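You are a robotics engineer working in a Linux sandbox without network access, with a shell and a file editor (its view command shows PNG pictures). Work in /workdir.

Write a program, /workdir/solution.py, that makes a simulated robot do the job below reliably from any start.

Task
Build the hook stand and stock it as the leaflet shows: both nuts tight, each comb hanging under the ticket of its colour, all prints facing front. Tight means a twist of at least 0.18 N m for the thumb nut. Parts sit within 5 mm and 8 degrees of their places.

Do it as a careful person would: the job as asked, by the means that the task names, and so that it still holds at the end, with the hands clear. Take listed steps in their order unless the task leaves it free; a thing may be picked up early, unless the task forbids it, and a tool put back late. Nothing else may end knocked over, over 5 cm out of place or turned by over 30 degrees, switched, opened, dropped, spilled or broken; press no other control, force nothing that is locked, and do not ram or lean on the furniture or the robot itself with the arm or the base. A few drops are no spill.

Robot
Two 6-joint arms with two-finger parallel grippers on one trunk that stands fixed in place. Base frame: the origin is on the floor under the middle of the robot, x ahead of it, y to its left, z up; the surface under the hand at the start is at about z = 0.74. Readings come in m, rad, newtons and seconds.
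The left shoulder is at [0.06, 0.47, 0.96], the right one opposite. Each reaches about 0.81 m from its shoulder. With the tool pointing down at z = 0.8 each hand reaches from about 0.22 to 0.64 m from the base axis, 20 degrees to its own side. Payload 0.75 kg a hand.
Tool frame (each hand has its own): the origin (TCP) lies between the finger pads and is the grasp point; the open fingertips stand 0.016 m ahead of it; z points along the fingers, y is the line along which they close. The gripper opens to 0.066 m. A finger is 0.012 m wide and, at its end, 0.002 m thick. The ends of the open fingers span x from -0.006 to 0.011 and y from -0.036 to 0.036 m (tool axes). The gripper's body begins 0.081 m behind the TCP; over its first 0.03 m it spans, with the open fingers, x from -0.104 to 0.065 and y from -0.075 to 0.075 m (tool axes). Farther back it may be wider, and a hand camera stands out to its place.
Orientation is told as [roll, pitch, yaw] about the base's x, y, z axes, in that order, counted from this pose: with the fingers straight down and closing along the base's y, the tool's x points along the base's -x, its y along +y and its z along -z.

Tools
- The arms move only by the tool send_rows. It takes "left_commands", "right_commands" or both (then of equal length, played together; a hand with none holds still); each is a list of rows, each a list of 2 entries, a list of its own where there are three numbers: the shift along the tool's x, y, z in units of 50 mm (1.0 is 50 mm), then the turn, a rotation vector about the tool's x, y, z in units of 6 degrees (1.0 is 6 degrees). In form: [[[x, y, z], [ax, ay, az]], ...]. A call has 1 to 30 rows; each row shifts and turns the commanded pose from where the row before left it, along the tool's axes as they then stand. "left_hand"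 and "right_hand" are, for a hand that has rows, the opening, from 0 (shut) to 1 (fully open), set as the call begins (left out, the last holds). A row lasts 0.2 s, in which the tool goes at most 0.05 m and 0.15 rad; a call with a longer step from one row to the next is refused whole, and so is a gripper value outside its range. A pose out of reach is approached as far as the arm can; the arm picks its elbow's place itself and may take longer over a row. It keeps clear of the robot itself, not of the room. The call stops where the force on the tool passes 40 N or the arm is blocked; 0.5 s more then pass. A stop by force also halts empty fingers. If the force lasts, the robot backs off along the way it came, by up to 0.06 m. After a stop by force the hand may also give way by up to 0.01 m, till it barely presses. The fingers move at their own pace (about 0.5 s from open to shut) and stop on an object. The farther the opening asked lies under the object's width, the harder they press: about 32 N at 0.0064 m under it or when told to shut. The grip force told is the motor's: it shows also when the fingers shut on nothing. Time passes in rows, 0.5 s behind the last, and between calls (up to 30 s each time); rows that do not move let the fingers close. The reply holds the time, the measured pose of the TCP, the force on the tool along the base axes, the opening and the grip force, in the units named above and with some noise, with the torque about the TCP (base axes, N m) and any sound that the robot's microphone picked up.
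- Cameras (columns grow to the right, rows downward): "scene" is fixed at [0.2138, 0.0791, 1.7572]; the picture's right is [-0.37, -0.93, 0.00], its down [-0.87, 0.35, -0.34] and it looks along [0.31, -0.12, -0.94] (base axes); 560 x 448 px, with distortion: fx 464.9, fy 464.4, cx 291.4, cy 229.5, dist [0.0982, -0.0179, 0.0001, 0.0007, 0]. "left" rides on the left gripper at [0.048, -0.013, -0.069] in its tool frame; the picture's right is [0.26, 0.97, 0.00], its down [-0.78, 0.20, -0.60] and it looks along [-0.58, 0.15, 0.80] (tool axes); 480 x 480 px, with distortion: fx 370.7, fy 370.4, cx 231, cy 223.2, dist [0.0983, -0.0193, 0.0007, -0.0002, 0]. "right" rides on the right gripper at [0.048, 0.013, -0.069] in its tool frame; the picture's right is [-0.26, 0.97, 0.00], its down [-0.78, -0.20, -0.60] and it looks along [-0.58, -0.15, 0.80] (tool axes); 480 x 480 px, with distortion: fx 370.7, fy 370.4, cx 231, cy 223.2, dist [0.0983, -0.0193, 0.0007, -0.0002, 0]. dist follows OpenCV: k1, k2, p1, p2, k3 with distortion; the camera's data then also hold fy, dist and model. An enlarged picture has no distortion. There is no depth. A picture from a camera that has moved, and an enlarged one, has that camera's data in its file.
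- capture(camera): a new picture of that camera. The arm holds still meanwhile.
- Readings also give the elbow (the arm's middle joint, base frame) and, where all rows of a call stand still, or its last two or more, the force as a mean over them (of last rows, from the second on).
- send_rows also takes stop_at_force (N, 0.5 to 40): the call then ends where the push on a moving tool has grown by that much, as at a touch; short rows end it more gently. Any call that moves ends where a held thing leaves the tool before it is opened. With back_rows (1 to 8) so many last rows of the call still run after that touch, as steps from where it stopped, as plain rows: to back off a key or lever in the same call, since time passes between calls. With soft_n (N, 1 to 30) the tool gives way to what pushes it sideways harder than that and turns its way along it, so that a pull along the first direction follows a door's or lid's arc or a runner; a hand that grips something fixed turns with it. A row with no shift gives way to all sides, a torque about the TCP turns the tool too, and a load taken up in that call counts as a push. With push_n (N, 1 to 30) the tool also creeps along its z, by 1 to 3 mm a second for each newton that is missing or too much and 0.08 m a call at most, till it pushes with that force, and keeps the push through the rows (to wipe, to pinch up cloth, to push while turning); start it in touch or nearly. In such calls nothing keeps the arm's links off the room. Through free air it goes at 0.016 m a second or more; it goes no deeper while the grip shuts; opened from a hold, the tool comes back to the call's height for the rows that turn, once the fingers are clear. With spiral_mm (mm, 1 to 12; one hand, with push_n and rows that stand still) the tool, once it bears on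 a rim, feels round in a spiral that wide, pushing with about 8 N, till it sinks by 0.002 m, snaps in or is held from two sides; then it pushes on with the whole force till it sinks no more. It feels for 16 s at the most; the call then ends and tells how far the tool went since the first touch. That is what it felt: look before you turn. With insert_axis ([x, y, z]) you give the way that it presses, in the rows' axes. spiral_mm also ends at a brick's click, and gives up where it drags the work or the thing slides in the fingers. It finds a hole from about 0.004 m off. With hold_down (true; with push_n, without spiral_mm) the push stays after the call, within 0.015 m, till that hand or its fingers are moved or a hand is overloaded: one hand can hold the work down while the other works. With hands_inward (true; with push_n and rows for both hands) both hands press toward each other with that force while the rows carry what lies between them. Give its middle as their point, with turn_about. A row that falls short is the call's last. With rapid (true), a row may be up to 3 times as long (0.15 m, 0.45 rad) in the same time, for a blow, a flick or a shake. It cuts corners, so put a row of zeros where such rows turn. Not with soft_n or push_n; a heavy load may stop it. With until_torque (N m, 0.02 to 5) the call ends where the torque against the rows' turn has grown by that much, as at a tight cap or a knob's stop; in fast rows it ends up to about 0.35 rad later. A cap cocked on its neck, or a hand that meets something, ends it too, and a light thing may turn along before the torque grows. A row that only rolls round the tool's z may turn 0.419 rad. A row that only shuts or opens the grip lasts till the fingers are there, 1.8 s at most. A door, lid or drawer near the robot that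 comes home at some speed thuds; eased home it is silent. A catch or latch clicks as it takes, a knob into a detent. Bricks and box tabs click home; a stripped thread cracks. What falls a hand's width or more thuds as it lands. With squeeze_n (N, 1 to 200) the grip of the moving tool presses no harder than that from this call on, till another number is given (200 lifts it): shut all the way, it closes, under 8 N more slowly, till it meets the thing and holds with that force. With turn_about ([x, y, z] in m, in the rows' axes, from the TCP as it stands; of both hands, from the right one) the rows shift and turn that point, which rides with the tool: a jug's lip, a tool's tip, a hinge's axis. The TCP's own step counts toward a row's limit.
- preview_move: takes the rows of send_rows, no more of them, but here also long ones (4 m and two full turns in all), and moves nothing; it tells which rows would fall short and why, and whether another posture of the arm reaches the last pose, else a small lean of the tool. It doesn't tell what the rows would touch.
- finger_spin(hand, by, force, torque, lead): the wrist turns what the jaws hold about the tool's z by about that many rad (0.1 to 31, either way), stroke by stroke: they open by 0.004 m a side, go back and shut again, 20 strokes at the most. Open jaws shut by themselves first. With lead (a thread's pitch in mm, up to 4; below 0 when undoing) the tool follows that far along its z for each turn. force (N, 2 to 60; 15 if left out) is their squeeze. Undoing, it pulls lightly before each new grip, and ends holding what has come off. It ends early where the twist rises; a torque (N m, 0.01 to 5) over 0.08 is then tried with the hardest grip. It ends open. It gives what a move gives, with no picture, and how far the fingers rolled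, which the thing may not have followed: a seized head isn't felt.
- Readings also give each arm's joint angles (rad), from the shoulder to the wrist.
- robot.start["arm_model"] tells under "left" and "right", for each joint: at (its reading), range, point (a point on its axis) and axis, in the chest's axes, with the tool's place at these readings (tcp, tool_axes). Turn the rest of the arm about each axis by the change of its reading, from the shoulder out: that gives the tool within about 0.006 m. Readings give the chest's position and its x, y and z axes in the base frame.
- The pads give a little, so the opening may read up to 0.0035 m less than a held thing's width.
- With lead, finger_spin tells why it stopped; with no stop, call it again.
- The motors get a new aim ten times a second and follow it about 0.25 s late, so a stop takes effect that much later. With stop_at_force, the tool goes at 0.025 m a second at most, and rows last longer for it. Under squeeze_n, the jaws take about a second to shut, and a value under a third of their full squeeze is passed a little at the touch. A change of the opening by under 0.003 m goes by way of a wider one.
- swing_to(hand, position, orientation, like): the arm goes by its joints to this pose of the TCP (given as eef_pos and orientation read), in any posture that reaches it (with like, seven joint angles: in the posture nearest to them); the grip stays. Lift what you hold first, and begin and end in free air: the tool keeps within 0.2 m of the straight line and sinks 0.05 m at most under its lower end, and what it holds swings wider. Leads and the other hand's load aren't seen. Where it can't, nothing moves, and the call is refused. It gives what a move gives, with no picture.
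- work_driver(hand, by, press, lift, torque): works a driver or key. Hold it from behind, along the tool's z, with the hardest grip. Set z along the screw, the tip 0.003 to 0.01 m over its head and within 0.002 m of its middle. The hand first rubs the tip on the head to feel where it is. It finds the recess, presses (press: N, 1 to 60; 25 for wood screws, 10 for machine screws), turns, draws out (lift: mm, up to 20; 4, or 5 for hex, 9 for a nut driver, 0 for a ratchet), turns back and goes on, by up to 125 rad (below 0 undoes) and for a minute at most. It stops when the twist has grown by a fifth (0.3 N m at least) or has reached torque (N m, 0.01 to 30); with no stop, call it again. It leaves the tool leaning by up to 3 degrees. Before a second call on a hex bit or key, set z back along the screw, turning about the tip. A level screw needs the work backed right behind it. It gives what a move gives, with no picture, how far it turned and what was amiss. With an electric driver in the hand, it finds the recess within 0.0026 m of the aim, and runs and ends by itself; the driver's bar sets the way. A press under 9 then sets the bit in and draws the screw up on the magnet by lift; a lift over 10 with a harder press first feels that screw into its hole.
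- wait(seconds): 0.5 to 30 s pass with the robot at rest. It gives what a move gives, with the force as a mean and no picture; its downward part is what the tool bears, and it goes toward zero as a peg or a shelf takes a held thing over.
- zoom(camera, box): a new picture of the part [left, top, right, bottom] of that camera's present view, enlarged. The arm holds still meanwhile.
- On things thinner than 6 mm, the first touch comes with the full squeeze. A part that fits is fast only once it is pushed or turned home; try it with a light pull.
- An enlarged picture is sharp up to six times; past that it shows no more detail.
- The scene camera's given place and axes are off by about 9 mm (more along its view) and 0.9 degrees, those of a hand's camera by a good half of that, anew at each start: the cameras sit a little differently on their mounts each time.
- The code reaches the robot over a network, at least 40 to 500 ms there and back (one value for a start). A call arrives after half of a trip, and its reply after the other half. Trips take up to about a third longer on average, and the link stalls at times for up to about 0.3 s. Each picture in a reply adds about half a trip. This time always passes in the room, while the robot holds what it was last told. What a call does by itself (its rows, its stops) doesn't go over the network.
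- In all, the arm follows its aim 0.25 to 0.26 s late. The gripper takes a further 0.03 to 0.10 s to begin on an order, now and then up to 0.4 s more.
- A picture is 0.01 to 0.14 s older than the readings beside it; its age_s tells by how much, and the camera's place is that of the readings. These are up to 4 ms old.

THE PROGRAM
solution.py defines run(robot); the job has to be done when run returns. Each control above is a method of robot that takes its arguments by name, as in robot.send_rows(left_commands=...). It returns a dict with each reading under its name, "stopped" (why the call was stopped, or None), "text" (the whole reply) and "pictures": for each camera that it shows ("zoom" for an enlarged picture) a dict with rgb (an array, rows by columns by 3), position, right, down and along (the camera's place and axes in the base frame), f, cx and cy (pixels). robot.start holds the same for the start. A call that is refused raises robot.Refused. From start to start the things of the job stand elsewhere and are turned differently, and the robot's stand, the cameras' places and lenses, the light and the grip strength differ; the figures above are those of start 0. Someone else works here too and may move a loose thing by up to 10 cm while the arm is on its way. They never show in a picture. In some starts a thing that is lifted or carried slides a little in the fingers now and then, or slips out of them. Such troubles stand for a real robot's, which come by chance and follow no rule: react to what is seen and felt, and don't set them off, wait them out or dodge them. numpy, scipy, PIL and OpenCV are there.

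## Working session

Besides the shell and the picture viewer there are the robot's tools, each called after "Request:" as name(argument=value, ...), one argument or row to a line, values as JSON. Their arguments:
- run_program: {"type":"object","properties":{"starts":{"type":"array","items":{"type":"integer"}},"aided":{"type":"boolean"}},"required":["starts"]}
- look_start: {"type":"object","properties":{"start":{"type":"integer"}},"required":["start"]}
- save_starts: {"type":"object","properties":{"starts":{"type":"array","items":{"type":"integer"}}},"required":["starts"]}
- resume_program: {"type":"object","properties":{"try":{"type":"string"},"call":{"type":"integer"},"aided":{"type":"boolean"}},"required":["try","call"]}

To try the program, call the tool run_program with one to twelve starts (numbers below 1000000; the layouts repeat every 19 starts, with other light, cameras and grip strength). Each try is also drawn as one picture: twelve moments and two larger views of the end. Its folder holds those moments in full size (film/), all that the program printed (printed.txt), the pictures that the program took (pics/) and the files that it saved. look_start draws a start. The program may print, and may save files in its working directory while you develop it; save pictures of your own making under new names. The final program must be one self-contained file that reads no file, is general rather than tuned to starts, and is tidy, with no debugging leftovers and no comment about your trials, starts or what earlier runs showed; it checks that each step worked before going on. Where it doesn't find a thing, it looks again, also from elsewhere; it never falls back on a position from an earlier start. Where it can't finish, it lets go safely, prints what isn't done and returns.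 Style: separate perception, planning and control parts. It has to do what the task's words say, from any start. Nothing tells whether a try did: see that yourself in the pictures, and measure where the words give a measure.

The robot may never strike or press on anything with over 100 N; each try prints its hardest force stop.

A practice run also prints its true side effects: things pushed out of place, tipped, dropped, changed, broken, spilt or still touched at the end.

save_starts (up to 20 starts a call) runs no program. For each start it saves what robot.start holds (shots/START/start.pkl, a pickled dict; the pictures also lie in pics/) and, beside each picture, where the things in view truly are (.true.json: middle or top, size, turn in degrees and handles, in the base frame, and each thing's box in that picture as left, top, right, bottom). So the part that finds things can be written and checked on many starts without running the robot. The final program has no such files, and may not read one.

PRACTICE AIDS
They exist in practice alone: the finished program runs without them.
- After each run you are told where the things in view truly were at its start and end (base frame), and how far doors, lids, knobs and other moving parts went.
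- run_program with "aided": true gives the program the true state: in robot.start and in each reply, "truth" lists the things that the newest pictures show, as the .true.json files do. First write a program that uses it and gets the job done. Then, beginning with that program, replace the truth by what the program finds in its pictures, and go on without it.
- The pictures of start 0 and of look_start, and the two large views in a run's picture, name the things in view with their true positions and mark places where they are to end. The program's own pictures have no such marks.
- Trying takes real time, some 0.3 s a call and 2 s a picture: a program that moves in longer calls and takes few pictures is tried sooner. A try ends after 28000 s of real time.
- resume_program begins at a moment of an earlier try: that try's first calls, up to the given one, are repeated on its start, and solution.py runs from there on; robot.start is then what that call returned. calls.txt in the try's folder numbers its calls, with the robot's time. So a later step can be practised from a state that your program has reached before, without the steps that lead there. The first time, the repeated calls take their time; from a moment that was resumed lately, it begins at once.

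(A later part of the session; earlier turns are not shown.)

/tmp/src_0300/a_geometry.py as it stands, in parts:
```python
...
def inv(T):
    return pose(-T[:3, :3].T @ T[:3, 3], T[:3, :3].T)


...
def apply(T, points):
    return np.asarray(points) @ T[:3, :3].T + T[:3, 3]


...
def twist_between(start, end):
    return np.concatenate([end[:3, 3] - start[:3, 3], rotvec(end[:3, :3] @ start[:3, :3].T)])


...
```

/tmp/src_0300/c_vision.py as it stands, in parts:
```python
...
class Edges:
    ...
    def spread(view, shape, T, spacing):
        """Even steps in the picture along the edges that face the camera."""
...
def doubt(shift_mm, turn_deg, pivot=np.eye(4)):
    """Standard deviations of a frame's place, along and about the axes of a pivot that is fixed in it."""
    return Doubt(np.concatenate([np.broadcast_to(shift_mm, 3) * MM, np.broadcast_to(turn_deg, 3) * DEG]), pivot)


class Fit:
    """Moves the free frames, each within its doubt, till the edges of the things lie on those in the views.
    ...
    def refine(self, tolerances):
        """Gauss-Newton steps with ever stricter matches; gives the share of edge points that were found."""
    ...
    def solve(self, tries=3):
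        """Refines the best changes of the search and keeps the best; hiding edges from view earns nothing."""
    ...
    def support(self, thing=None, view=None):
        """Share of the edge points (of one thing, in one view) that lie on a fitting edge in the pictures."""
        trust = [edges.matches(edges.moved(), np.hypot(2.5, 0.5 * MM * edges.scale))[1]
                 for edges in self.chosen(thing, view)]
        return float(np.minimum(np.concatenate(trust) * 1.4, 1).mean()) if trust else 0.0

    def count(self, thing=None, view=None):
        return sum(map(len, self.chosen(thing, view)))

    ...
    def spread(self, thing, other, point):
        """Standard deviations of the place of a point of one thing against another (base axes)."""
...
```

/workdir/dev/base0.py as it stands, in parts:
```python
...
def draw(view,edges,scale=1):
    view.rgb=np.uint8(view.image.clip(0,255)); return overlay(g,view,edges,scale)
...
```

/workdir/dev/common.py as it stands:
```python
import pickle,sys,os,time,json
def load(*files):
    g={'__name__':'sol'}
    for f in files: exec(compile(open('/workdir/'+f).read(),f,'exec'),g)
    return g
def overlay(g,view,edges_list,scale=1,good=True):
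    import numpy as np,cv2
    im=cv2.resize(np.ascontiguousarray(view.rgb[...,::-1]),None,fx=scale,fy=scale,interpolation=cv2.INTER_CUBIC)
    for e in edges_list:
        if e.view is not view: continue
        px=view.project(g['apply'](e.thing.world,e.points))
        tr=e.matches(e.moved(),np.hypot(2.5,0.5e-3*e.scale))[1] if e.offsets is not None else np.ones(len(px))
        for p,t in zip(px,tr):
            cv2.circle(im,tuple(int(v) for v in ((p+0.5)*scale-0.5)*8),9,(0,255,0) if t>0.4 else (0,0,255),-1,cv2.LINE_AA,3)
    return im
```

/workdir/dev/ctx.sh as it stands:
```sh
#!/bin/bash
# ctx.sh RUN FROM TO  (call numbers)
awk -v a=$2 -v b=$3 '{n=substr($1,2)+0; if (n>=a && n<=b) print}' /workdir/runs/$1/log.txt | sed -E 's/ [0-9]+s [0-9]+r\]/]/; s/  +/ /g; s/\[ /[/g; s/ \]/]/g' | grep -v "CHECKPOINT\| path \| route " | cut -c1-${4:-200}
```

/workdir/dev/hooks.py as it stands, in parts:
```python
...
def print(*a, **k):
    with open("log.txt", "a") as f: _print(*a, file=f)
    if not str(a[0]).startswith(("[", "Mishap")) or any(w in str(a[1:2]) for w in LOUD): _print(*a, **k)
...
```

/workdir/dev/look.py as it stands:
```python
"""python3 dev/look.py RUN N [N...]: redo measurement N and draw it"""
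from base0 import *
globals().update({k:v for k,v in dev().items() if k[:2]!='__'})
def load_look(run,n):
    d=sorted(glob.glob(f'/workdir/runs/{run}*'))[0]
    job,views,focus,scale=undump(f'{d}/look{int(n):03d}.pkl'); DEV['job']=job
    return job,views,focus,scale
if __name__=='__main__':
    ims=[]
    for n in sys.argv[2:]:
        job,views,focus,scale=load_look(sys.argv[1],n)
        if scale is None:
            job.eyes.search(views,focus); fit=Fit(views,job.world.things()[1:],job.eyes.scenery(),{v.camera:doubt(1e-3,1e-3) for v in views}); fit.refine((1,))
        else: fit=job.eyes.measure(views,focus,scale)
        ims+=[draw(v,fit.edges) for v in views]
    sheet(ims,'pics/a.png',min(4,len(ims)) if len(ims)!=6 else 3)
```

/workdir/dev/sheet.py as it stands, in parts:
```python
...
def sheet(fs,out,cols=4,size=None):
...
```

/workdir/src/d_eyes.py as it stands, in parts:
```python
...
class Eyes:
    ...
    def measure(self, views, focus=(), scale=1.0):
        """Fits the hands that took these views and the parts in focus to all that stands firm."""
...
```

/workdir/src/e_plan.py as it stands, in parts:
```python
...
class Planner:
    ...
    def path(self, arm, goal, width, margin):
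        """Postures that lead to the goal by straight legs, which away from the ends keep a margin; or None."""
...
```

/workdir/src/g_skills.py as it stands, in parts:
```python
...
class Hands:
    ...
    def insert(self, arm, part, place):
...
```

```bash
cd /workdir; dev/ctx.sh 044_start34 39 51 260; dev/ctx.sh 044_start34 93 135 200 | head -50; rm -f pics/a.png; cat dev/sheet.py | head -20; ls runs/044_start34/pics | sed -n 20,40p | tr '\n' ' '; python3 dev/look.py 044_start34 15 16
```

```text
[39] CARRY nut right cost 4.06 width 28 open [45.5 45.5] from [377.6 -145.8 740. 102.3 0.] to [330.1 -273.4 740. 90.3 0.] depth 0 z [-0. 0. -10.] [-0. 0. -10.] xz 0.0 strain 0.00 0.03
[42] look15 x1.0 026_right:0.74/47 027_zoom:0.66/35 | nut:0.74/47 | right hand [-1.5 0.2 -3.3 -0. 0.2 -0.]; nut [5.2 -1.3 0.1 0. -0. 3.]; base [0.4 0. 0. -0. -0. 0.1] 0.2s
[44] step err [0.5 -0.1 0.5] 0.3d lag [1.6 -8.5 -3.2 2. 2.1 -2.] F [2.5 1.5 3.3] 
[45] step err [0.8 0.3 1.2] 0.3d lag [1.6 -8.3 -1.5 2. 0.4 -1.6] F [3.7 2.3 4.4] 
[47] look16 x1.0 028_right:0.72/61 029_zoom:0.66/48 | nut:0.72/61 | right hand [-0.1 -0. -0.8 -0. 0.2 -0.]; nut [0.5 0. 0. 0. -0. 0.1] 0.2s
[48] step err [-0.1 0.2 -0.3] 0.2d lag [1.3 -8.3 -1.9 2. 1.2 -0.9] F [1.8 2. 3.9] 
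[49] step err [-0. 0.6 0.1] 0.2d lag [1.3 -8.5 -1.3 2. 0.9 -0.9] F [2.9 3.2 3.8] 
[50] step err [-0.2 0.4 0.2] 0.2d lag [1.3 -8.4 -1.2 2. 0.7 -1.] F [2.3 1.9 4.2] 
[51] SOUND heard: thud
[51] width 0.0 -> 0.0 force 25.6
[51] TROUBLE Trouble('the fingers did not close on the nut as they should') ['carry:2803', 'carry:2641', 'pick:2408', 'grip:2366']
[93] CARRY nut right cost 5.10 width 28 open [45.5 45.5] from [400.7 -13.4 740. 131.9 0.] to [330.1 -273.4 740. -89.7 0.] depth 0 z [1.3 1.2 -9.8] [-1.7 -0. -9.8] xz -0.2 strain 0.07 0.17
[96] look44 x1.0 053_right:0.80/552 054_zoom:0.80/203 | nut:0.80/53 | right hand [2.4 1.8 -1.3 0.2 -0. -0.1]; nut [0.6 0.4 0.1 -0. 0. 0.9]; base [-1.2 0.3 0.1 0. -0.2 -0.2] 0.6s
[98] step err [-0.5 -0.8 0.1] 0.1d lag [-1.2 -16.5 4.3 3.3 -2.6 -5.4] F [-8.7 -12.5 3.] 
[99] step err [-0.4 0.4 0.1] 0.2d lag [-1.2 -16.8 5.1 3.3 -3.6 -2.6] F [-10.6 -11.8 3.1] 
[101] look45 x1.0 055_right:0.78/471 056_zoom:0.79/199 | nut:0.78/61 | right hand [1.8 0.5 0.2 0.1 0.2 0.2]; nut [1.4 0. 0.2 -0. 0. -1.7]; base [0.1 0.1 -0. -0. -0.2 0.] 0.5s
[102] step err [1. 0. 1.1] 0.2d lag [-1.1 -16.2 5.5 4.7 -3.6 -2.9] F [3.4 3.4 3.9] 
[103] step err [-1.3 -2.4 -1.4] 0.6d lag [-1. -16.7 5.5 5.5 -6.9 -3.] F [-5.5 -7.6 4.] 
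[104] step err [0.4 0.5 1.] 0.1d lag [-1.2 -16.6 6.5 6.1 -7.7 -3.8] F [-9.6 -11.7 3.] 
[105] STOPPED send_rows stopped in row 1 (right hand): the held thing left the tool; the commanded pose is now the measured one
[105] TROUBLE Trouble('the right arm was stopped: stopped in row 1 (right hand): the held thing left the tool; the commanded pose is now the measured one') ['grip:2364', 'shut:2215', 'set_width:2211',
[106] width 45.5 -> 45.5 force 0.1
[108] search46 base 0.94 [589.2 -48. 740. 5. 0.] 1.4s
[114] absent nut
[115] search47 base 0.92 [589.1 -48.1 739.9 5. 0.1] 6.3s
[116] search48 nut 0.59 [421.6 17.3 754.2 53.4 91.1] 1.1s
[116] search49 nut 0.0 0.0 0.0s
[118] look50 x1.0 065_right:0.80/360 | | right hand [-0.5 -0.4 0. -0.1 -0.1 0.1] 0.3s
[118] search51 nut 0.0 0.0 0.2s
[120] look52 x1.0 066_right:0.77/501 | | right hand [-0.3 0. 0.1 -0. -0.1 0.] 0.4s
[120] search53 nut 0.0 0.0 0.2s
[122] look54 x1.0 067_right:0.83/603 | | right hand [-0.2 -0.7 -0.1 -0.1 0. -0.]; base [0.3 -0.6 0. -0. 0. 0.1] 0.5s
[122] search55 nut 0.0 0.0 0.5s
[124] look56 x1.0 068_right:0.79/689 | | right hand [-0.1 -0.3 -0.3 0. -0.1 0.]; base [-0.6 -0.3 -0.1 0.1 0. -0.] 0.6s
[124] search57 nut 0.0 0.0 0.2s
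[126] look58 x1.0 069_left:0.81/217 | | left hand [0.7 0.2 -1.7 0. 0. -0.1]; base [-0.5 0. 0.1 0. 0. 0.1] 0.2s
[126] search59 nut 0.0 0.0 0.2s
[128] look60 x1.0 070_right:0.86/318 | | right hand [-0.6 1.6 -1.4 0. 0.1 0.1]; base [0.3 -1. 0.1 0. 0.1 0.1] 0.3s
[128] search61 nut 0.0 0.0 0.2s
[130] look62 x1.0 071_left:0.88/279 | | left hand [-0.2 -0.2 0.9 0. 0.2 0.1]; base [0.2 1.8 -0.1 0. -0. -0.2] 0.3s
[130] search63 nut 0.0 0.0 0.2s
[132] look64 x1.0 072_right:0.86/300 | | right hand [0.4 1.9 0.9 0.2 0.2 -0.1]; base [0.2 -0.9 0. 0. -0. -0.] 0.4s
[132] search65 nut 0.0 0.0 0.2s
[134] look66 x1.0 073_left:0.84/453 | | left hand [-0.8 1. -0.4 -0.1 -0.1 -0.]; base [0.5 0.1 0. 0. 0. -0.1] 0.4s
[134] search67 nut 0.0 0.0 0.2s
import cv2,glob,sys,numpy as np,os
def sheet(fs,out,cols=4,size=None):
    ims=[]
    for f in fs:
        i=cv2.imread(f) if isinstance(f,str) else f
        if size: i=cv2.resize(i,(int(i.shape[1]*size/i.shape[0]),size),interpolation=cv2.INTER_AREA)
        if isinstance(f,str): cv2.putText(i,os.path.basename(f)[:-4],(3,14),0,0.5,(0,255,255),1)
        ims.append(i)
    H=max(i.shape[0] for i in ims); W=max(i.shape[1] for i in ims)
    rows=(len(ims)+cols-1)//cols
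    M=np.zeros((rows*H,min(cols,len(ims))*W,3),np.uint8)
    for k,i in enumerate(ims): M[k//cols*H:k//cols*H+i.shape[0],k%cols*W:k%cols*W+i.shape[1]]=i
    cv2.imwrite(out,M)
if __name__=='__main__':
    sheet(sys.argv[3:],'/workdir/pics/a.png',int(sys.argv[1]),int(sys.argv[2]))
011_zoom.png 012_zoom.json 012_zoom.png 013_zoom.json 013_zoom.png 014_zoom.json 014_zoom.png 017_left.json 017_left.png 019_left.json 019_left.png 022_left.json 022_left.png 024_left.json 024_left.png 030_right.json 030_right.png 032_right.json 032_right.png 035_right.json 035_right.png [0 0s 0r]  look1 x1.0 026_right:0.74/47 027_zoom:0.66/35 | nut:0.74/47 | right hand [-1.49  0.25 -3.25 -0.01  0.16 -0.  ]; nut [ 5.16 -1.35  0.07  0.   -0.01  3.04]; base [ 0.4   0.03  0.   -0.   -0.    0.06] 0.2s
[0 0s 1r]  look2 x1.0 028_right:0.72/61 029_zoom:0.66/48 | nut:0.72/61 | right hand [-0.15 -0.01 -0.8  -0.02  0.15 -0.  ]; nut [ 0.5   0.02  0.02  0.   -0.02  0.08] 0.2s
```

View /workdir/pics/a.png

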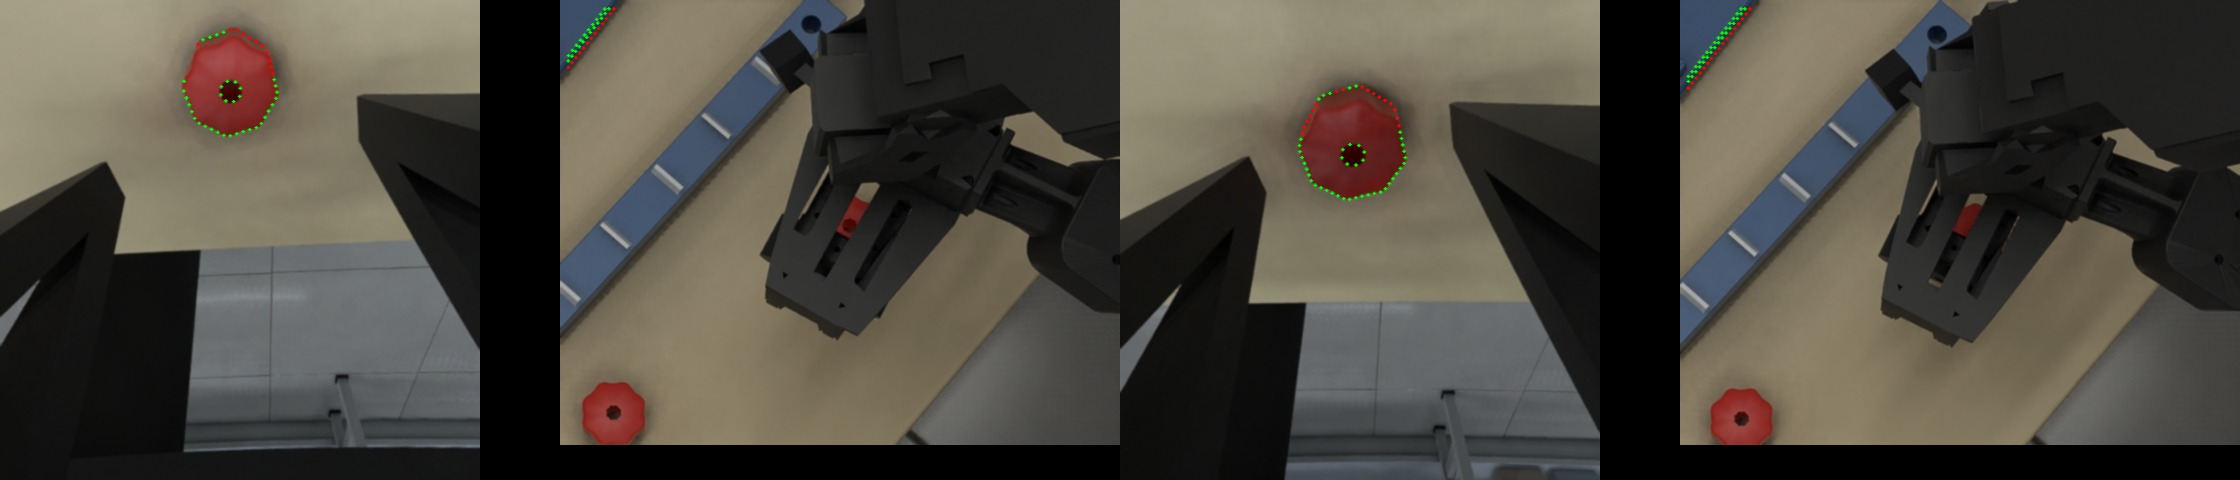

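```bash
cd /workdir; cat dev/look.py; for r in 044_start104 044_start137 044_start109; do echo == $r; grep -n "CARRY nut\|TROUBLE\|SOUND\|STOPPED\|absent\|search.* nut" runs/$r/log.txt | sed -E 's/ [0-9]+s [0-9]+r\]/]/; s/  +/ /g' | grep -v "nut 0.0 0.0" | cut -c1-220 | head -24; done
```

```text
"""python3 dev/look.py RUN N [N...]: redo measurement N and draw it"""
from base0 import *
globals().update({k:v for k,v in dev().items() if k[:2]!='__'})
def load_look(run,n):
    d=sorted(glob.glob(f'/workdir/runs/{run}*'))[0]
    job,views,focus,scale=undump(f'{d}/look{int(n):03d}.pkl'); DEV['job']=job
    return job,views,focus,scale
if __name__=='__main__':
    ims=[]
    for n in sys.argv[2:]:
        job,views,focus,scale=load_look(sys.argv[1],n)
        if scale is None:
            job.eyes.search(views,focus); fit=Fit(views,job.world.things()[1:],job.eyes.scenery(),{v.camera:doubt(1e-3,1e-3) for v in views}); fit.refine((1,))
        else: fit=job.eyes.measure(views,focus,scale)
        ims+=[draw(v,fit.edges) for v in views]
    sheet(ims,'pics/a.png',min(4,len(ims)) if len(ims)!=6 else 3)
== 044_start104
3:[8] search3 nut 0.77 [278.2 18.2 740. 97.1 0. ] 0.9s
4:[9] search4 nut 0.69 [267.9 202.4 740. 76.8 0. ] 1.1s
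71:[78] TROUBLE Missing('the base is not where it should be') ['move_base:2796', 'slide:2376', 'grip:2363', 'approach:2349']
76:[88] absent nut
359:[339] CARRY nut left cost 0.73 width 28 open [45.5 45.5] from [278. 18.2 740. 99.6 0.1] to [421.9 180.9 909.1 180. 0.3] depth 11 z [ 0. 0. -10.] [ 0. 0. -10.] xz -0.0 strain 0.00 0.00
435:[415] TROUBLE Trouble('no nut can be brought to its place') ['work:2879', 'stepping:3168', 'advance:2858', 'fill:2826']
479:[456] TROUBLE Trouble('no nut can be brought to its place') ['work:2879', 'stepping:3168', 'advance:2858', 'fill:2826']
522:[496] TROUBLE Trouble('no nut can be brought to its place') ['work:2879', 'stepping:3168', 'advance:2858', 'fill:2826']
== 044_start137
3:[7] search3 nut 0.82 [268.1 44.5 740. 148.9 0. ] 0.6s
4:[8] search4 nut 0.86 [312. -27.2 740. 25.2 0. ] 0.5s
28:[33] CARRY nut right cost 4.12 width 28 open [45.5 45.5] from [311.9 -27.1 740. 25.3 0. ] to [252.7 -53.7 740. 89.9 0. ] depth 0 z [ -0. 0. -10.] [ 0. 0. -10.] xz -0.0 strain 0.04 0.00
382:[353] CARRY nut left cost 1.19 width 28 open [45.5 45.5] from [253.2 -53.1 740.1 90.7 0. ] to [417.9 163.4 909.9 0.3 1.1] depth 11 z [ 0. 0. -10.] [ 0.2 0.1 -10. ] xz 0.0 strain 0.49 0.00
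469:[438] TROUBLE Trouble('no nut can be brought to its place') ['work:2879', 'stepping:3168', 'advance:2858', 'fill:2826']
473:[443] absent upright
481:[456] TROUBLE Trouble('no nut can be brought to its place') ['work:2879', 'stepping:3168', 'advance:2858', 'fill:2826']
486:[461] TROUBLE Trouble('no nut can be brought to its place') ['work:2879', 'stepping:3168', 'advance:2858', 'fill:2826']
== 044_start109
3:[8] search3 nut 0.72 [336.5 203.1 740. 73.6 0. ] 1.0s
4:[9] search4 nut 0.72 [349.9 72.9 740. 160.3 0. ] 0.5s
28:[34] CARRY nut left cost 4.05 width 28 open [45.5 45.5] from [336.4 203.1 740. 73.8 0. ] to [354.5 343.3 746. 90.9 0. ] depth 0 z [ -0. -0. -10.] [ -0. 0. -10.] xz 0.0 strain 0.00 0.00
52:[68] CARRY nut right cost 7.01 width 28 open [45.5 45.5] from [349.8 72.9 740. 160.1 0. ] to [ 272.3 -153.1 740. -89.1 0. ] depth 0 z [ 1.2 3.2 -9.4] [-3.4 -0.1 -9.4] xz -0.3 strain 0.28 0.00
154:[186] STOPPED send_rows stopped in row 5 (right hand): the force on the tool passed its limit at 40 N (the readings are from after the stop); the commanded pose is now the measured one
187:[224] STOPPED send_rows stopped in row 5 (right hand): the force on the tool passed its limit at 40 N (the readings are from after the stop); the commanded pose is now the measured one
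259:[292] TROUBLE Moved('the base lies otherwise than thought') ['move_base:2796', 'slide:2376', 'grip:2363', 'approach:2352']
501:[522] CARRY nut left cost 0.55 width 28 open [45.5 45.5] from [356.3 342.4 745.9 89.4 0.1] to [ 417.9 250.1 908.8 -178.1 1.1] depth 11 z [ -0. -0. -10.] [ 0.1 0.1 -10. ] xz 0.0 strain 0.00 0.00
579:[598] CARRY nut right cost 2.13 width 28 open [45.5 45.5] from [ 271.4 -151.9 740. -90.9 0. ] to [ 422.1 -47.6 908.7 -178.3 0.3] depth 11 z [ 0. -0. -10.] [ 0. -0. -10.] xz 0.0 strain 0.00 0.52
```

```bash
cd /workdir; dev/ctx.sh 044_start104 33 135 230 | grep -v "search.*nut 0.0" | cut -c1-230 | head -90
```

```text
[34] CARRY bar right cost 7.63 width 20 open [37.8 37.8] from [327.5 28.5 740. -1.8 0.] to [399.8 -404.7 740. 90.1 0.] depth 0 z [0.1 1.7 -9.8] [-1.7 -0. -9.8] xz 0.2 strain 0.26 0.00
[37] look14 x1.0 022_right:0.67/362 023_zoom:0.58/500 | bar:0.58/500 | right hand [-0.4 0.8 0.9 0.4 -0. -0.1]; bar [-0.2 1.5 0.2 -0.1 0. 0.1]; base [-0.8 0.9 -0.1 0. 0.1 -0.1] 0.6s
[39] step err [-0.8 -0.9 0.3] 0.7d lag [0.3 -14.4 7. 1.6 -3.6 2.6] F [-8.2 -11.9 4.] 
[40] step err [-0.8 -0.7 0.1] 0.2d lag [-0.1 -13.7 6.2 2.6 -4.6 1.4] F [-7.9 -12.9 3.2] 
[42] look15 x1.0 024_right:0.63/250 025_zoom:0.59/500 | bar:0.60/500 | right hand [-0.4 0.1 -0.6 -0.4 0. -0.]; bar [-0.3 -0.1 0. -0. 0. -0.2]; base [0.1 0.1 0. 0. 0. 0.1] 0.5s
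[43] step err [-0.6 0.8 0.9] 0.2d lag [-0.1 -13.8 7.4 1.6 -5.9 2.2] F [-8. -11.9 2.7] 
[44] step err [-0.1 0.9 1.2] 0.3d lag [-0.1 -13.2 7.2 1.6 -5.3 1.8] F [-6. -8.6 4.3] 
[45] step err [-1.5 -0.5 -1.1] 0.5d lag [-0.1 -13.3 6.5 -0.6 -5.5 3.3] F [2. 4.3 3.2] 
[46] step err [-0. -0.9 -1.1] 0.5d lag [0.1 -13.9 6.9 -0.6 -6.5 2.5] F [-8.3 -14.5 3.] 
[47] width 0.0 -> 19.4 force 29.1
[48] truth hook bar [339. 27. 769.] -92.0 0 moved 18
[49] truth hook bar [328. 10. 855.] -92.0 1 moved 88
[50] truth hook bar [356. -416. 916.] 0.0 2 moved 431
[51] truth hook bar [406. -405. 769.] 0.0 1 moved 156
[53] look16 x1.0 026_right:0.58/308 027_zoom:0.88/646 | bar:0.66/389 | right hand [-0.4 0. 1. 0. 0.1 0.1]; bar [0.3 -0.4 1.5 -0.3 -0. 0.]; base [0.7 -0.3 -0. 0. -0. -0.] 0.4s
[54] truth hook bar [408. -406. 763.] 0.0 1 moved 6
[54] step err [-0.7 0.9 -0.7] 0.3d lag [1.2 -17.3 1.7 -22.1 -3. 17.9] F [2.7 0.1 2.6] s 11.3 off [-0.7 0.8 0.5 -0.7 1. -0.4]
[55] truth hook bar [407. -406. 758.] 0.0 0 moved 5
[55] step err [-1.1 0.2 -0.1] 0.2d lag [-0.7 -17. -1.2 -21.2 -3.8 15.2] F [-0.9 -0.9 3.1] s 6.0 off [-1.3 0.7 0.3 -1.3 0.1 -0.5]
[56] truth hook bar [410. -406. 756.] 0.0 0 moved 4
[56] step err [1.3 0.7 1.] 0.4d lag [-1.2 -15.9 -1.2 -21.1 -2.8 15.] F [-9.8 -0.9 3.] s 4.0 off [1.1 0.5 -0.9 1.1 0.9 1.]
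[57] truth hook bar [411. -406. 754.] 0.0 0 moved 2
[57] step err [2. 0.7 1.4] 0.5d lag [-1.7 -14.8 -0.9 -21.1 -1.1 15.] F [-6.5 -0.2 2.9] s 2.5 off [2.2 0.6 -1.4 2.2 1. 1.2]
[58] truth hook bar [408. -407. 752.] 0.0 0 moved 4
[58] step err [-0.3 0.3 -0.2] 0.2d lag [-1.8 -14.4 -1.9 -22.1 1.1 15.] F [4.4 0.6 4.8] s -0.7 off [-0.3 0.5 -0.3 -0.3 0.2 0.4]
[59] step err [0.6 0.3 3.] 0.3d lag [-1.8 -12.6 -1.7 -20.8 -0.5 15.] F [-13. -1.3 8.4] s -0.7 off [0.5 0.1 -0.6 0.5 0.5 0.7]
[61] truth hook bar [409. -406. 751.] 0.0 0 moved 2
[61] width 37.8 -> 37.4 force 0.1
[66] look17 x1.0 028_zoom:0.61/910 029_zoom:0.52/589 030_zoom:0.72/481 031_right:0.75/318 | bar:0.64/848 | right hand [-0.2 0.6 -2.2 -0. -0.6 -0.2]; bar [-0.5 1.8 -0.6 -0.1 0. -0.4] 0.7s
[66] done; misfit [3.2 0.4] True
[67] search18 base 0.89 [463.5 59.7 740. 3.1 0.] 2.5s
[74] SLIDE [463.5 59.7 740. 3.1 0.] to [379.9 28.8 740. 0.1 0.] [('left', [43.0, 150.0, 32.0], [0.0, -0.2, -1.0]), ('right', [-61.0, -45.0, 21.0], [0.0, 0.3, -0.9])]
[76] truth hook stand base [468. 57. 762.] -87.0 0 moved 6
[77] truth hook stand base [455. 57. 762.] -87.0 0 moved 13
[78] truth hook stand base [386. 56. 762.] -74.0 0 moved 69
[78] look19 x1.0 039_left:0.55/613 040_zoom:0.28/416 | base:0.11/500 | left hand [0.1 0.5 -0.4 0.3 -0. -0.1] 1.2s
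[78] look20 x3.5 039_left:0.55/613 040_zoom:0.28/416 | base:0.39/500 | left hand [0.1 0. -0.2 0. 0. 0.] 1.0s
[78] TROUBLE Missing('the base is not where it should be') ['move_base:2796', 'slide:2376', 'grip:2363', 'approach:2349']
[79] search21 base 0.52 [383.4 31.8 740. 16. 0.] 1.3s
[82] search22 base 0.58 [368.1 85.4 740. 15.9 0.] 3.2s
[88] absent nut
[88] search23 base 0.92 [375.4 59.5 740. 15.9 0.2] 11.0s
[90] look25 x1.0 049_right:0.87/486 | | right hand [-0.2 0.7 -0.4 0.1 -0.2 0.] 0.4s
[92] look27 x1.0 050_right:0.81/616 | | right hand [-0.6 0.5 -1.1 0.1 0.1 0.] 0.4s
[94] look29 x1.0 051_right:0.89/717 | | right hand [-0. -1.6 0.3 0.1 0. 0.]; base [1.1 -0.3 -0.1 0. 0.1 -0.1] 0.5s
[96] look31 x1.0 052_right:0.80/678 | | right hand [0.3 -0.3 -1. -0.1 0.2 0.]; base [-1. 0.2 -0.1 0.1 0. 0.1] 0.5s
[98] look33 x1.0 053_left:0.86/250 | | left hand [0.5 -0.5 -1.6 0.3 -0.2 -0.]; base [-0.2 0.2 0. -0.1 0. -0.1] 0.3s
[100] look35 x1.0 054_right:0.88/379 | | right hand [0.6 -0.3 -0.5 0.3 0.1 -0.1]; base [0.3 -0.4 0. -0.1 -0.1 0.2] 0.4s
[102] look37 x1.0 055_left:0.86/262 | | left hand [0.7 -0.3 0.7 -0.1 0.1 0.1]; base [-0.4 -0.5 -0.1 0. 0. -0.] 0.3s
[105] look39 x1.0 056_right:0.86/294 | | right hand [-0.1 -0.1 -1. 0.2 0.3 0.2]; base [-0.5 0. 0. -0. -0.1 -0.] 0.4s
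[107] look41 x1.0 057_left:0.83/635 | | left hand [0. 0.7 0.2 -0.2 0.1 -0.1]; base [1.1 0.8 -0.1 -0.1 0.1 -0.1] 0.5s
[109] look43 x1.0 058_left:0.78/666 | | left hand [0.6 1. -0.2 -0. 0.2 -0.1]; base [-0.7 0.3 0. -0. 0. -0.1] 0.5s
[111] look45 x1.0 059_left:0.76/375 | | left hand [0. 0.2 -0.6 0. 0.1 -0.1] 0.3s
[113] look47 x1.0 060_left:0.62/467 | | left hand [0.4 0.8 0.4 -0.1 0.1 -0.] 0.6s
[118] SLIDE [375.1 59.9 740. 15.9 0.] to [379.9 28.8 740. 0.1 0.] [('left', [43.0, 150.0, 32.0], [0.0, -0.2, -1.0]), ('right', [43.0, -150.0, 32.0], [0.0, 0.0, -1.0])]
[122] look49 x1.0 064_left:0.74/652 065_zoom:0.75/416 | base:0.67/500 | left hand [0.3 -0.1 0.6 0. 0. -0.]; base [0.5 -1. 0.2 0.1 -0.2 0.1] 1.1s
[124] step err [-1.1 0.7 0.1] 0.3d lag [-1.7 -4.1 -0.7 7.5 -1.5 -6.8] F [2.5 -0.3 4.1] 
[125] step err [0.1 -0.1 0.5] 0.5d lag [-2.5 -3.7 -0.6 10.1 -2.2 -9.9] F [-6.6 5.6 3.4] 
[127] look50 x1.0 066_left:0.67/572 067_zoom:0.74/398 | base:0.68/500 | left hand [0.1 -0.2 -0.2 0.1 -0.1 0.1]; base [-0.2 0.3 0.2 0.1 -0. -0.1] 1.0s
[128] step err [1.3 -0.6 0.5] 0.4d lag [-4.4 -3.9 1.8 11.4 -2. -10.8] F [-3.9 3.3 3.8] 
[129] step err [-1.3 0.5 -0.9] 0.4d lag [-4.1 -4.3 1.4 10.6 -2.7 -9.7] F [1.8 -1.3 4.9] 
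[130] step err [0.4 -0.2 -0.9] 0.4d lag [-4.1 -5. 1.6 8.7 -1.6 -7.1] F [-6.1 5.9 3.5] 
[131] width 0.0 -> 28.4 force 29.1
[134] look51 x1.0 068_right:0.77/563 069_zoom:0.67/136 | base:0.67/374 | right hand [-0.7 0.4 -0.8 -0.4 0. 0.]; base [-0.1 0.5 0.1 0. 0.1 0.1] 0.8s
```

```bash
cd /workdir; dev/ctx.sh 044_start137 28 56 200;  dev/ctx.sh 044_start137 425 461 230 | tail -32
```

```text
[33] CARRY nut right cost 4.12 width 28 open [45.5 45.5] from [311.9 -27.1 740. 25.3 0.] to [252.7 -53.7 740. 89.9 0.] depth 0 z [-0. 0. -10.] [0. 0. -10.] xz -0.0 strain 0.04 0.00
[36] look14 x1.0 021_right:0.81/79 022_zoom:0.76/147 | nut:0.86/63 | right hand [-0.3 0.2 -2.2 0.4 0. 0.]; nut [-0.2 -0.2 0.1 -0. -0. 0.6]; base [-0.6 0.3 -0. 0. 0. -0.1] 0.2s
[38] step err [1.9 2.3 1.] 0.1d lag [1. -15.3 2.2 6.3 1.8 -1.7] F [-6.6 -13.5 3.] 
[39] step err [0.8 0.3 1.] 0.2d lag [1. -14.7 2.4 6.2 2. -1.4] F [1.5 3.9 4.1] 
[41] look15 x1.0 023_right:0.82/54 024_zoom:0.76/142 | nut:0.84/66 | right hand [-0.2 0.6 0.3 0.1 0. -0.]; nut [-0.1 0.1 -0. -0. -0. 0.5]; base [-0. 0. 0. -0. 0. -0.] 0.2s
[42] step err [-0.9 -1.8 -1.] 0.8d lag [1.2 -16. 3.8 6.2 -2.1 -3.] F [-3.6 -6.4 3.6] 
[43] step err [-0.1 -1.2 0.2] 0.4d lag [1.3 -16.1 4.3 4.7 -4.2 -2.1] F [-1.6 -2.9 4.4] 
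[44] step err [1.2 2.2 1.8] 0.1d lag [1.3 -16.3 6.5 4.6 -4.7 -2.1] F [-6.5 -13.7 3.6] 
[45] step err [-0. 0.5 0.9] 0.3d lag [1.3 -15.4 5.5 4.6 -3.4 -2.1] F [8.9 15.6 -6.6] 
[46] width 0.0 -> 27.2 force 32.6
[50] look16 x1.0 025_right:0.87/55 026_zoom:0.93/14 | nut:0.88/69 | right hand [-0.1 -1.2 0.5 -0. 0. 0.]; nut [0.1 0.1 0.3 0.1 2.2 -0.8] 0.1s
[51] step err [-0.8 -2.4 -2.1] 0.5d lag [0.3 -10.3 0.9 7.9 -4.2 -1.7] F [-5.7 -11.4 3.3] s 10.0 off [-0.8 -2.4 -0.1]
[52] step err [1.2 2.2 0.4] 0.2d lag [0.3 -12. 5.1 5.7 -4.5 -1.7] F [-5.3 -12.7 3.3] s 6.5 off [1.2 2.2 -0.1]
[53] step err [0.2 0.3 -0.3] 0.2d lag [0.3 -16.8 6.6 4.3 -5.7 -1.7] F [2.4 7.7 2.2] s 3.3 off [0.2 0.3 -0.]
[54] step err [0.4 -0.4 1.3] 0.2d lag [0.3 -15.3 5.2 6.5 -5. -1.7] F [-2.3 -4.6 2.4] s 1.5 off [0.4 -0.4 0.]
[55] step err [0.3 -0.6 2.5] 0.3d lag [0.3 -13.9 5.2 6.5 -6.9 -1.7] F [-3.3 -8.3 7.5] s 1.0 off [0.4 -0.6 -0.]
[425] truth hook bar [413. 24. 901.] 90.0 0 moved 2
[425] roll -2.68 -> 2.69 of 2.70 {'until_torque': 0.1} False 0.05
[426] width 45.5 -> 45.7 force 0.0
[427] roll 2.70 -> -2.69 of -2.70 {} False 0.02
[428] step err [-1. 0.9 -1.] 0.7d lag [1.2 -7.7 1.1 3.5 0.5 3.2] F [12.2 -10.3 0.7] 
[429] truth hook bar [413. 22. 901.] 91.0 1 moved 2
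[429] width 0.0 -> 27.0 force 10.3
[430] truth hook bar [411. 23. 901.] 91.0 1 moved 2
[430] roll -2.69 -> -1.90 of 2.70 {'until_torque': 0.1} True 0.01
[431] truth hook bar [413. 23. 900.] 90.0 0 moved 2
[431] width 45.5 -> 45.2 force 0.0
[432] roll -1.91 -> -1.91 of -1.90 {} False -0.08
[433] step err [-2.1 0.4 -3.5] 0.8d lag [2.9 -2.8 -6.9 -4.4 1.4 10.3] F [-9.5 9.2 -2.] 
[434] step err [-0. -1.7 -0.1] 0.9d lag [4.2 -4.7 -4.1 -4.4 0.3 12.2] F [-10.2 8.7 -1.7] 
[435] width 0.0 -> 25.4 force 32.9
[436] truth hook bar [412. 24. 901.] 90.0 0 moved 2
[436] roll -1.92 -> -1.53 of -0.80 {'until_torque': 0.28} True -0.01
[437] width 45.5 -> 45.3 force 0.1
[438] done; misfit [0. 0.] True
[438] TROUBLE Trouble('no nut can be brought to its place') ['work:2879', 'stepping:3168', 'advance:2858', 'fill:2826']
[439] search59 base 0.82 [379.7 14.1 740. 0. 0.2] 2.1s
[443] absent upright
[454] look60 x1.0 144_left:0.75/789 145_zoom:0.59/676 146_zoom:0.63/632 147_right:0.70/715 148_zoom:0.68/838 149_zoom:0.46/301 150_zoom:0.65/552 151_zoom:0.71/365 | bar:0.68/1846 upright:0.56/237 | left hand [3.9 5. -0.9 -0.2 -0.3
[456] TROUBLE Trouble('no nut can be brought to its place') ['work:2879', 'stepping:3168', 'advance:2858', 'fill:2826']
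[457] search61 base 0.82 [379.5 14. 740. 0.1 0.1] 2.0s
[461] TROUBLE Trouble('no nut can be brought to its place') ['work:2879', 'stepping:3168', 'advance:2858', 'fill:2826']
```

```bash
cd /workdir; ls runs/044_start137/state*.pkl | tail -4; sed -n 70,90p runs/044_start104/calls.txt | cut -c1-100; ls runs/044_start104/pics | grep png | sed -n 33,50p | tr '\n' ' '; rm -f pics/a.png; python3 dev/sheet.py 4 440 $(ls runs/044_start104/pics/*.png | sed -n '37,39p;43,47p'); cat dev/base0.py
```

```text
runs/044_start137/state0353.pkl
runs/044_start137/state0438.pkl
runs/044_start137/state0456.pkl
runs/044_start137/state0461.pkl
70 129.8 s zoom
71 130.0 s zoom
72 130.3 s zoom
73 130.6 s zoom
74 130.9 s zoom
75 138.6 s send_rows
76 140.1 s send_rows
77 140.2 s capture
78 140.5 s zoom
79 143.0 s zoom
80 146.9 s send_rows
81 151.8 s send_rows
82 152.0 s zoom
83 155.5 s zoom
84 155.7 s zoom
85 156.0 s zoom
86 156.2 s zoom
87 156.6 s zoom
88 156.9 s zoom
89 171.4 s send_rows
90 171.5 s capture
077_zoom.png 078_zoom.png 079_right.png 080_zoom.png 083_zoom.png 084_zoom.png 085_zoom.png 086_zoom.png 087_zoom.png 088_zoom.png 092_left.png 093_zoom.png 094_zoom.png 098_zoom.png 099_zoom.png 101_zoom.png 102_zoom.png 103_zoom.png import sys,glob; sys.path.insert(0,'/workdir/dev')
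from common import *
from sheet import sheet
g=load(*sorted(f[9:] for f in glob.glob('/workdir/src/*.py'))); globals().update({k:v for k,v in g.items() if not k.startswith('__')})
np.set_printoptions(precision=2,suppress=True,linewidth=200)
U=np.array([1e3,1e3,1e3,57.3,57.3,57.3])
OFF=[(0,0),(-.1,-.1),(0,0),(0,-.1),(-.1,.05),(-.05,0),(-.1,0),(-.05,0),(-.05,.1),(-.1,.05),(-.05,.1),(-.05,0),(0,.05),(-.05,.05),(-.05,.1),(0,-.05),(-.05,-.1),(-.05,0),(-.05,.05)]
class Fake:
    Refused=ZeroDivisionError
    def __init__(s,n): s.start=pickle.load(open(f'/workdir/shots/{n}/start.pkl','rb')); s.truth=json.load(open(f'/workdir/shots/{n}/pics/000_scene.true.json'))['things']
    def capture(s,camera): return {'pictures':{camera:s.start['pictures'][camera]}}
    def zoom(s,camera,box):
        p=dict(s.start['pictures'][camera]); v=View(p,None); k=v.size[0]/(box[2]-box[0])
        f=p['f']*k; lo=v.flats(np.array([(box[0]+box[2])/2,(box[1]+box[3])/2])); c=v.size/2-lo*f
        G=np.stack(np.meshgrid(*map(np.arange,v.size)),-1); im=cv2.remap(p['rgb'],np.float32(v.pixels((G-c)/f)),None,cv2.INTER_CUBIC)
        q={k:p[k] for k in('position','right','down','along')}; q.update(rgb=im,f=f,cx=c[0],cy=c[1]); return {'pictures':{'zoom':q}}
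class Replay:
    """pictures of a run, in order"""
    Refused=Exception
    def __init__(s,run):
        s.dir=f'/workdir/runs/{run}'; s.start=pickle.load(open(f'/workdir/shots/{int(run.split("start")[1])%19}/start.pkl','rb')); s.files=[f for f in sorted(glob.glob(s.dir+'/pics/*.png')) if '/000_' not in f]
    def capture(s,**k):
        f=s.files.pop(0); p=json.load(open(f[:-4]+'.json')); p['rgb']=cv2.imread(f)[...,::-1]; return {'pictures':{'x':p},'text':''}
    zoom=capture
def dev():
    exec(compile(open('/workdir/dev/hooks.py').read(),'hooks','exec'),g); globals().update({k:v for k,v in g.items() if not k.startswith('__')}); g['DEV']['save']=False; g['print']=g['_print']; globals()['print']=g['_print']
    np.set_printoptions(precision=2,suppress=True,linewidth=200); return g
def draw(view,edges,scale=1):
    view.rgb=np.uint8(view.image.clip(0,255)); return overlay(g,view,edges,scale)
def readpic(f):
    p=json.load(open(f[:-4]+'.json')); p['rgb']=cv2.imread(f)[...,::-1]; return p
class Hybrid(Fake):
    """the survey pictures of a run; further zooms are cut from the best of them"""
    def __init__(s,run):
        n=int(run.split('start')[1]); Fake.__init__(s,n%19); d=f'/workdir/runs/{run}/pics/'
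        s.start['pictures']['scene']=readpic(d+'000_scene.png')
        s.files=[f for f in sorted(glob.glob(d+'*.png')) if '/000_' not in f][:4]; s.pics=[readpic(f) for f in s.files]; s.k=0
    def capture(s,camera): s.k=1; return {'pictures':{camera:s.pics[0]},'text':''}
    def zoom(s,camera,box):
        if s.k<4: s.k+=1; return {'pictures':{'zoom':s.pics[s.k-1]},'text':''}
        v=View(s.pics[0],None); k=v.size[0]/(box[2]-box[0]); f=s.pics[0]['f']*k; lo=v.flats(np.array([(box[0]+box[2])/2,(box[1]+box[3])/2])); c=v.size/2-lo*f
        p=min(s.pics[1:],key=lambda p:np.abs(View(p,None).pixels(lo)-v.size/2).max()); u=View(p,None)
        G=np.stack(np.meshgrid(*map(np.arange,v.size)),-1); im=cv2.remap(p['rgb'],np.float32(u.pixels((G-c)/f)),None,cv2.INTER_CUBIC)
        q={k:p[k] for k in('position','right','down','along')}; q.update(rgb=im,f=f,cx=c[0],cy=c[1]); return {'pictures':{'zoom':q},'text':''}
```

View /workdir/pics/a.png

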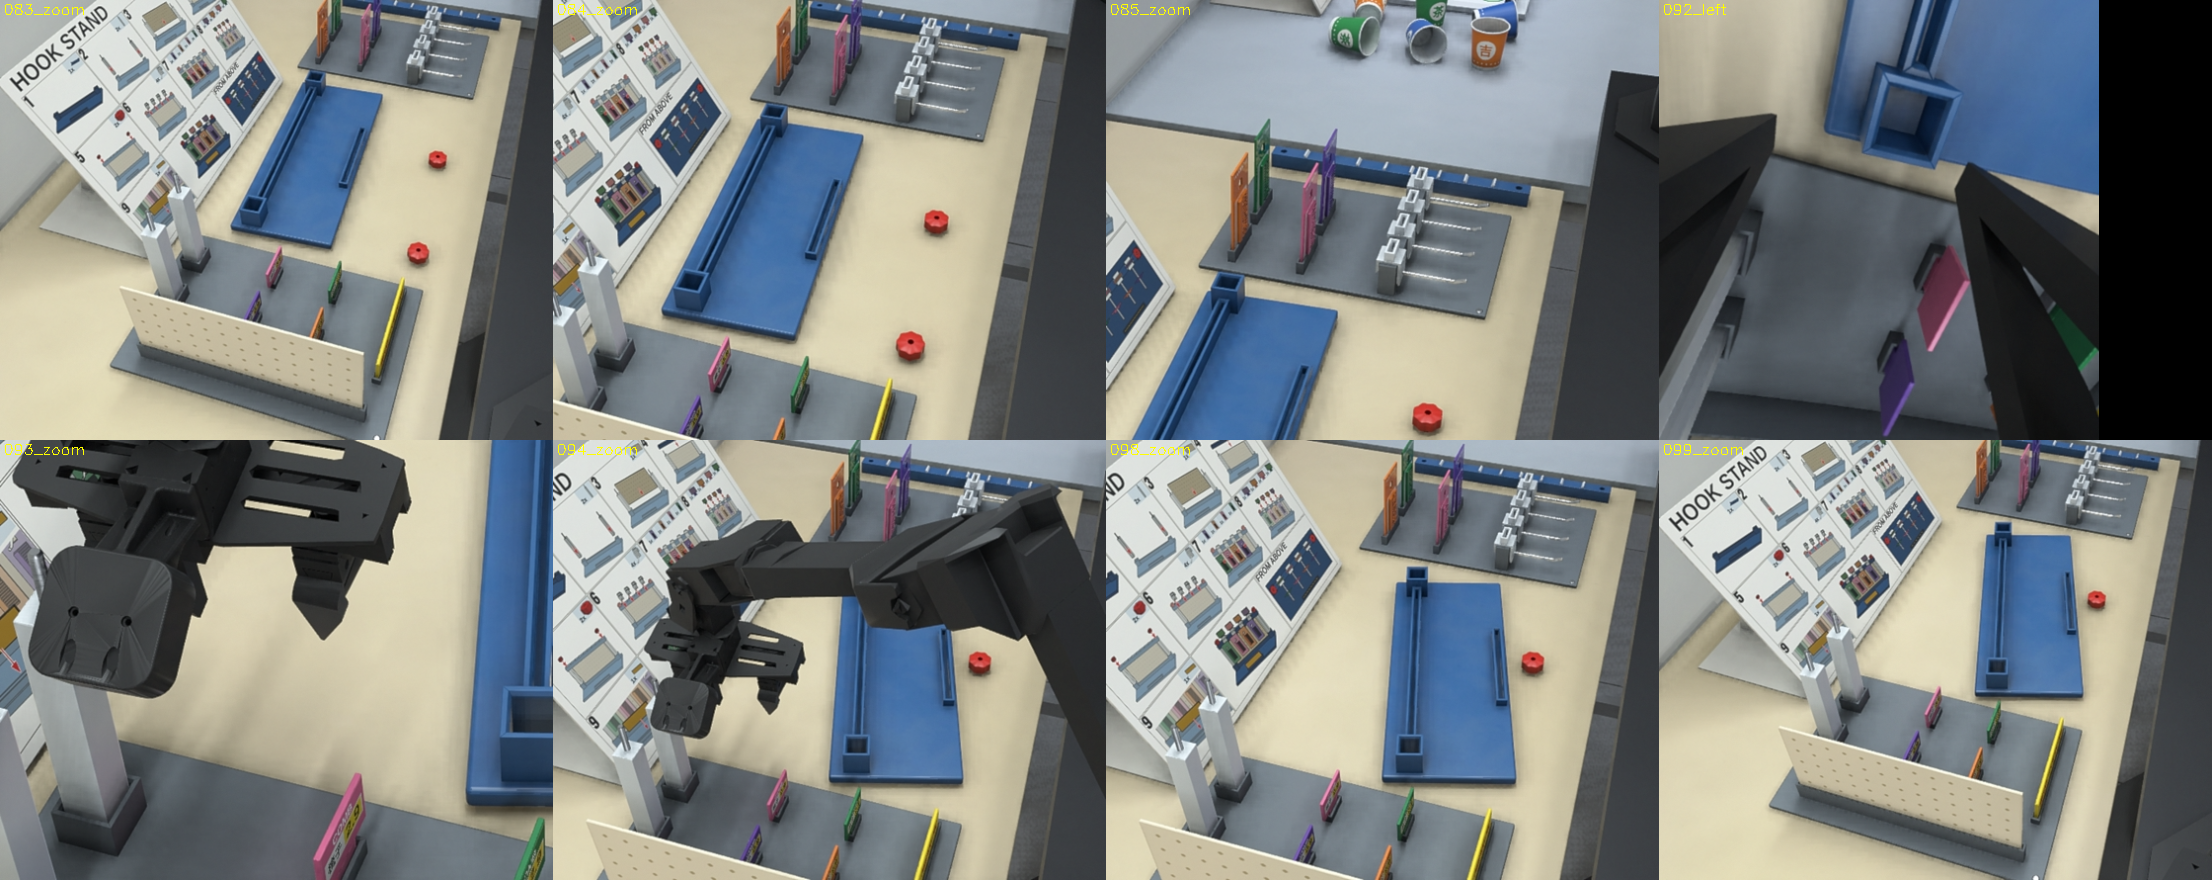

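```bash
cd /workdir; cat > /tmp/n1.py <<'E'
import sys; sys.path.insert(0,'/workdir/dev')
from look import *
ims=[]
for run,n in [('044_start34',16),('044_start34',45),('044_start137',15),('044_start109',15),('044_start109',None)]:
    if n is None: continue
    job,views,focus,scale=load_look(run,n)
    arm=[a for a in job.arms if a.camera is views[0].camera][0]
    fit=job.eyes.measure(views,focus,scale)
    nut=focus[0]
    print(run,n,arm.side,'width',arm.width*1e3,'cam vs told',twist_between(arm.told_mount,arm.camera.local)*U)
    print('  nut in tool',apply(inv(arm.hand.world),apply(nut.world,np.array([0,0,0.0115])))*1e3, 'spread',fit.spread(nut,arm.hand,np.array([0,0,0.0115]))*U)
    f=Fit(views[:1],arm.fingers,arm.fingers,{arm.camera:doubt(1e-3,1e-3)}); f.refine((1,)); print('  finger support',f.support(),f.count())
    ims.append(draw(views[0],f.edges))
    c=arm.camera.local.copy(); f=Fit(views[:1],arm.fingers,arm.fingers,{arm.camera:doubt(3.3,0.4)}).solve(); print('  refit',f.support(),twist_between(c,arm.camera.local)*U)
sheet(ims,'pics/a.png',4)
E
rm -f pics/a.png; python3 /tmp/n1.py 2>&1 | grep -v look
```

```text
044_start34 16 right width 45.0 cam vs told [-5.33 -1.47  1.88 -0.4  -0.19  0.1 ]
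  nut in tool [ 0.1   2.03 25.48] spread [0.21 0.06 0.36 0.32 0.3  0.97]
  finger support 0.24262291339695655 161
  refit 0.6483775772168813 [-2.81 -2.41  6.91  0.31  0.03  0.2 ]
044_start34 45 right width 46.1 cam vs told [-5.33 -1.47  1.88 -0.4  -0.19  0.1 ]
  nut in tool [ 1.27 -0.24 24.95] spread [0.15 0.11 0.23 0.11 0.12 0.92]
  finger support 0.18142487768814672 161
  refit 0.6469676501136638 [-2.6  -2.39  6.67  0.29 -0.04  0.21]
044_start137 15 right width 45.199999999999996 cam vs told [ 4.05 -0.16 -3.92 -0.22 -0.13  0.64]
  nut in tool [ 0.18  1.98 25.96] spread [0.07 0.19 0.33 0.25 0.25 0.82]
  finger support 0.7591758120104456 154
  refit 0.7602631961013816 [ 0.18  0.21 -0.39  0.05 -0.02  0.1 ]
044_start109 15 left width 45.199999999999996 cam vs told [ 3.92 -1.69 -3.93  0.15 -0.21 -0.77]
  nut in tool [-1.15 -0.65 22.76] spread [0.18 0.06 0.3  0.16 0.17 0.89]
  finger support 0.821602366701224 155
  refit 0.8337224306173898 [-0.14  0.11 -0.57  0.07  0.21  0.03]
```

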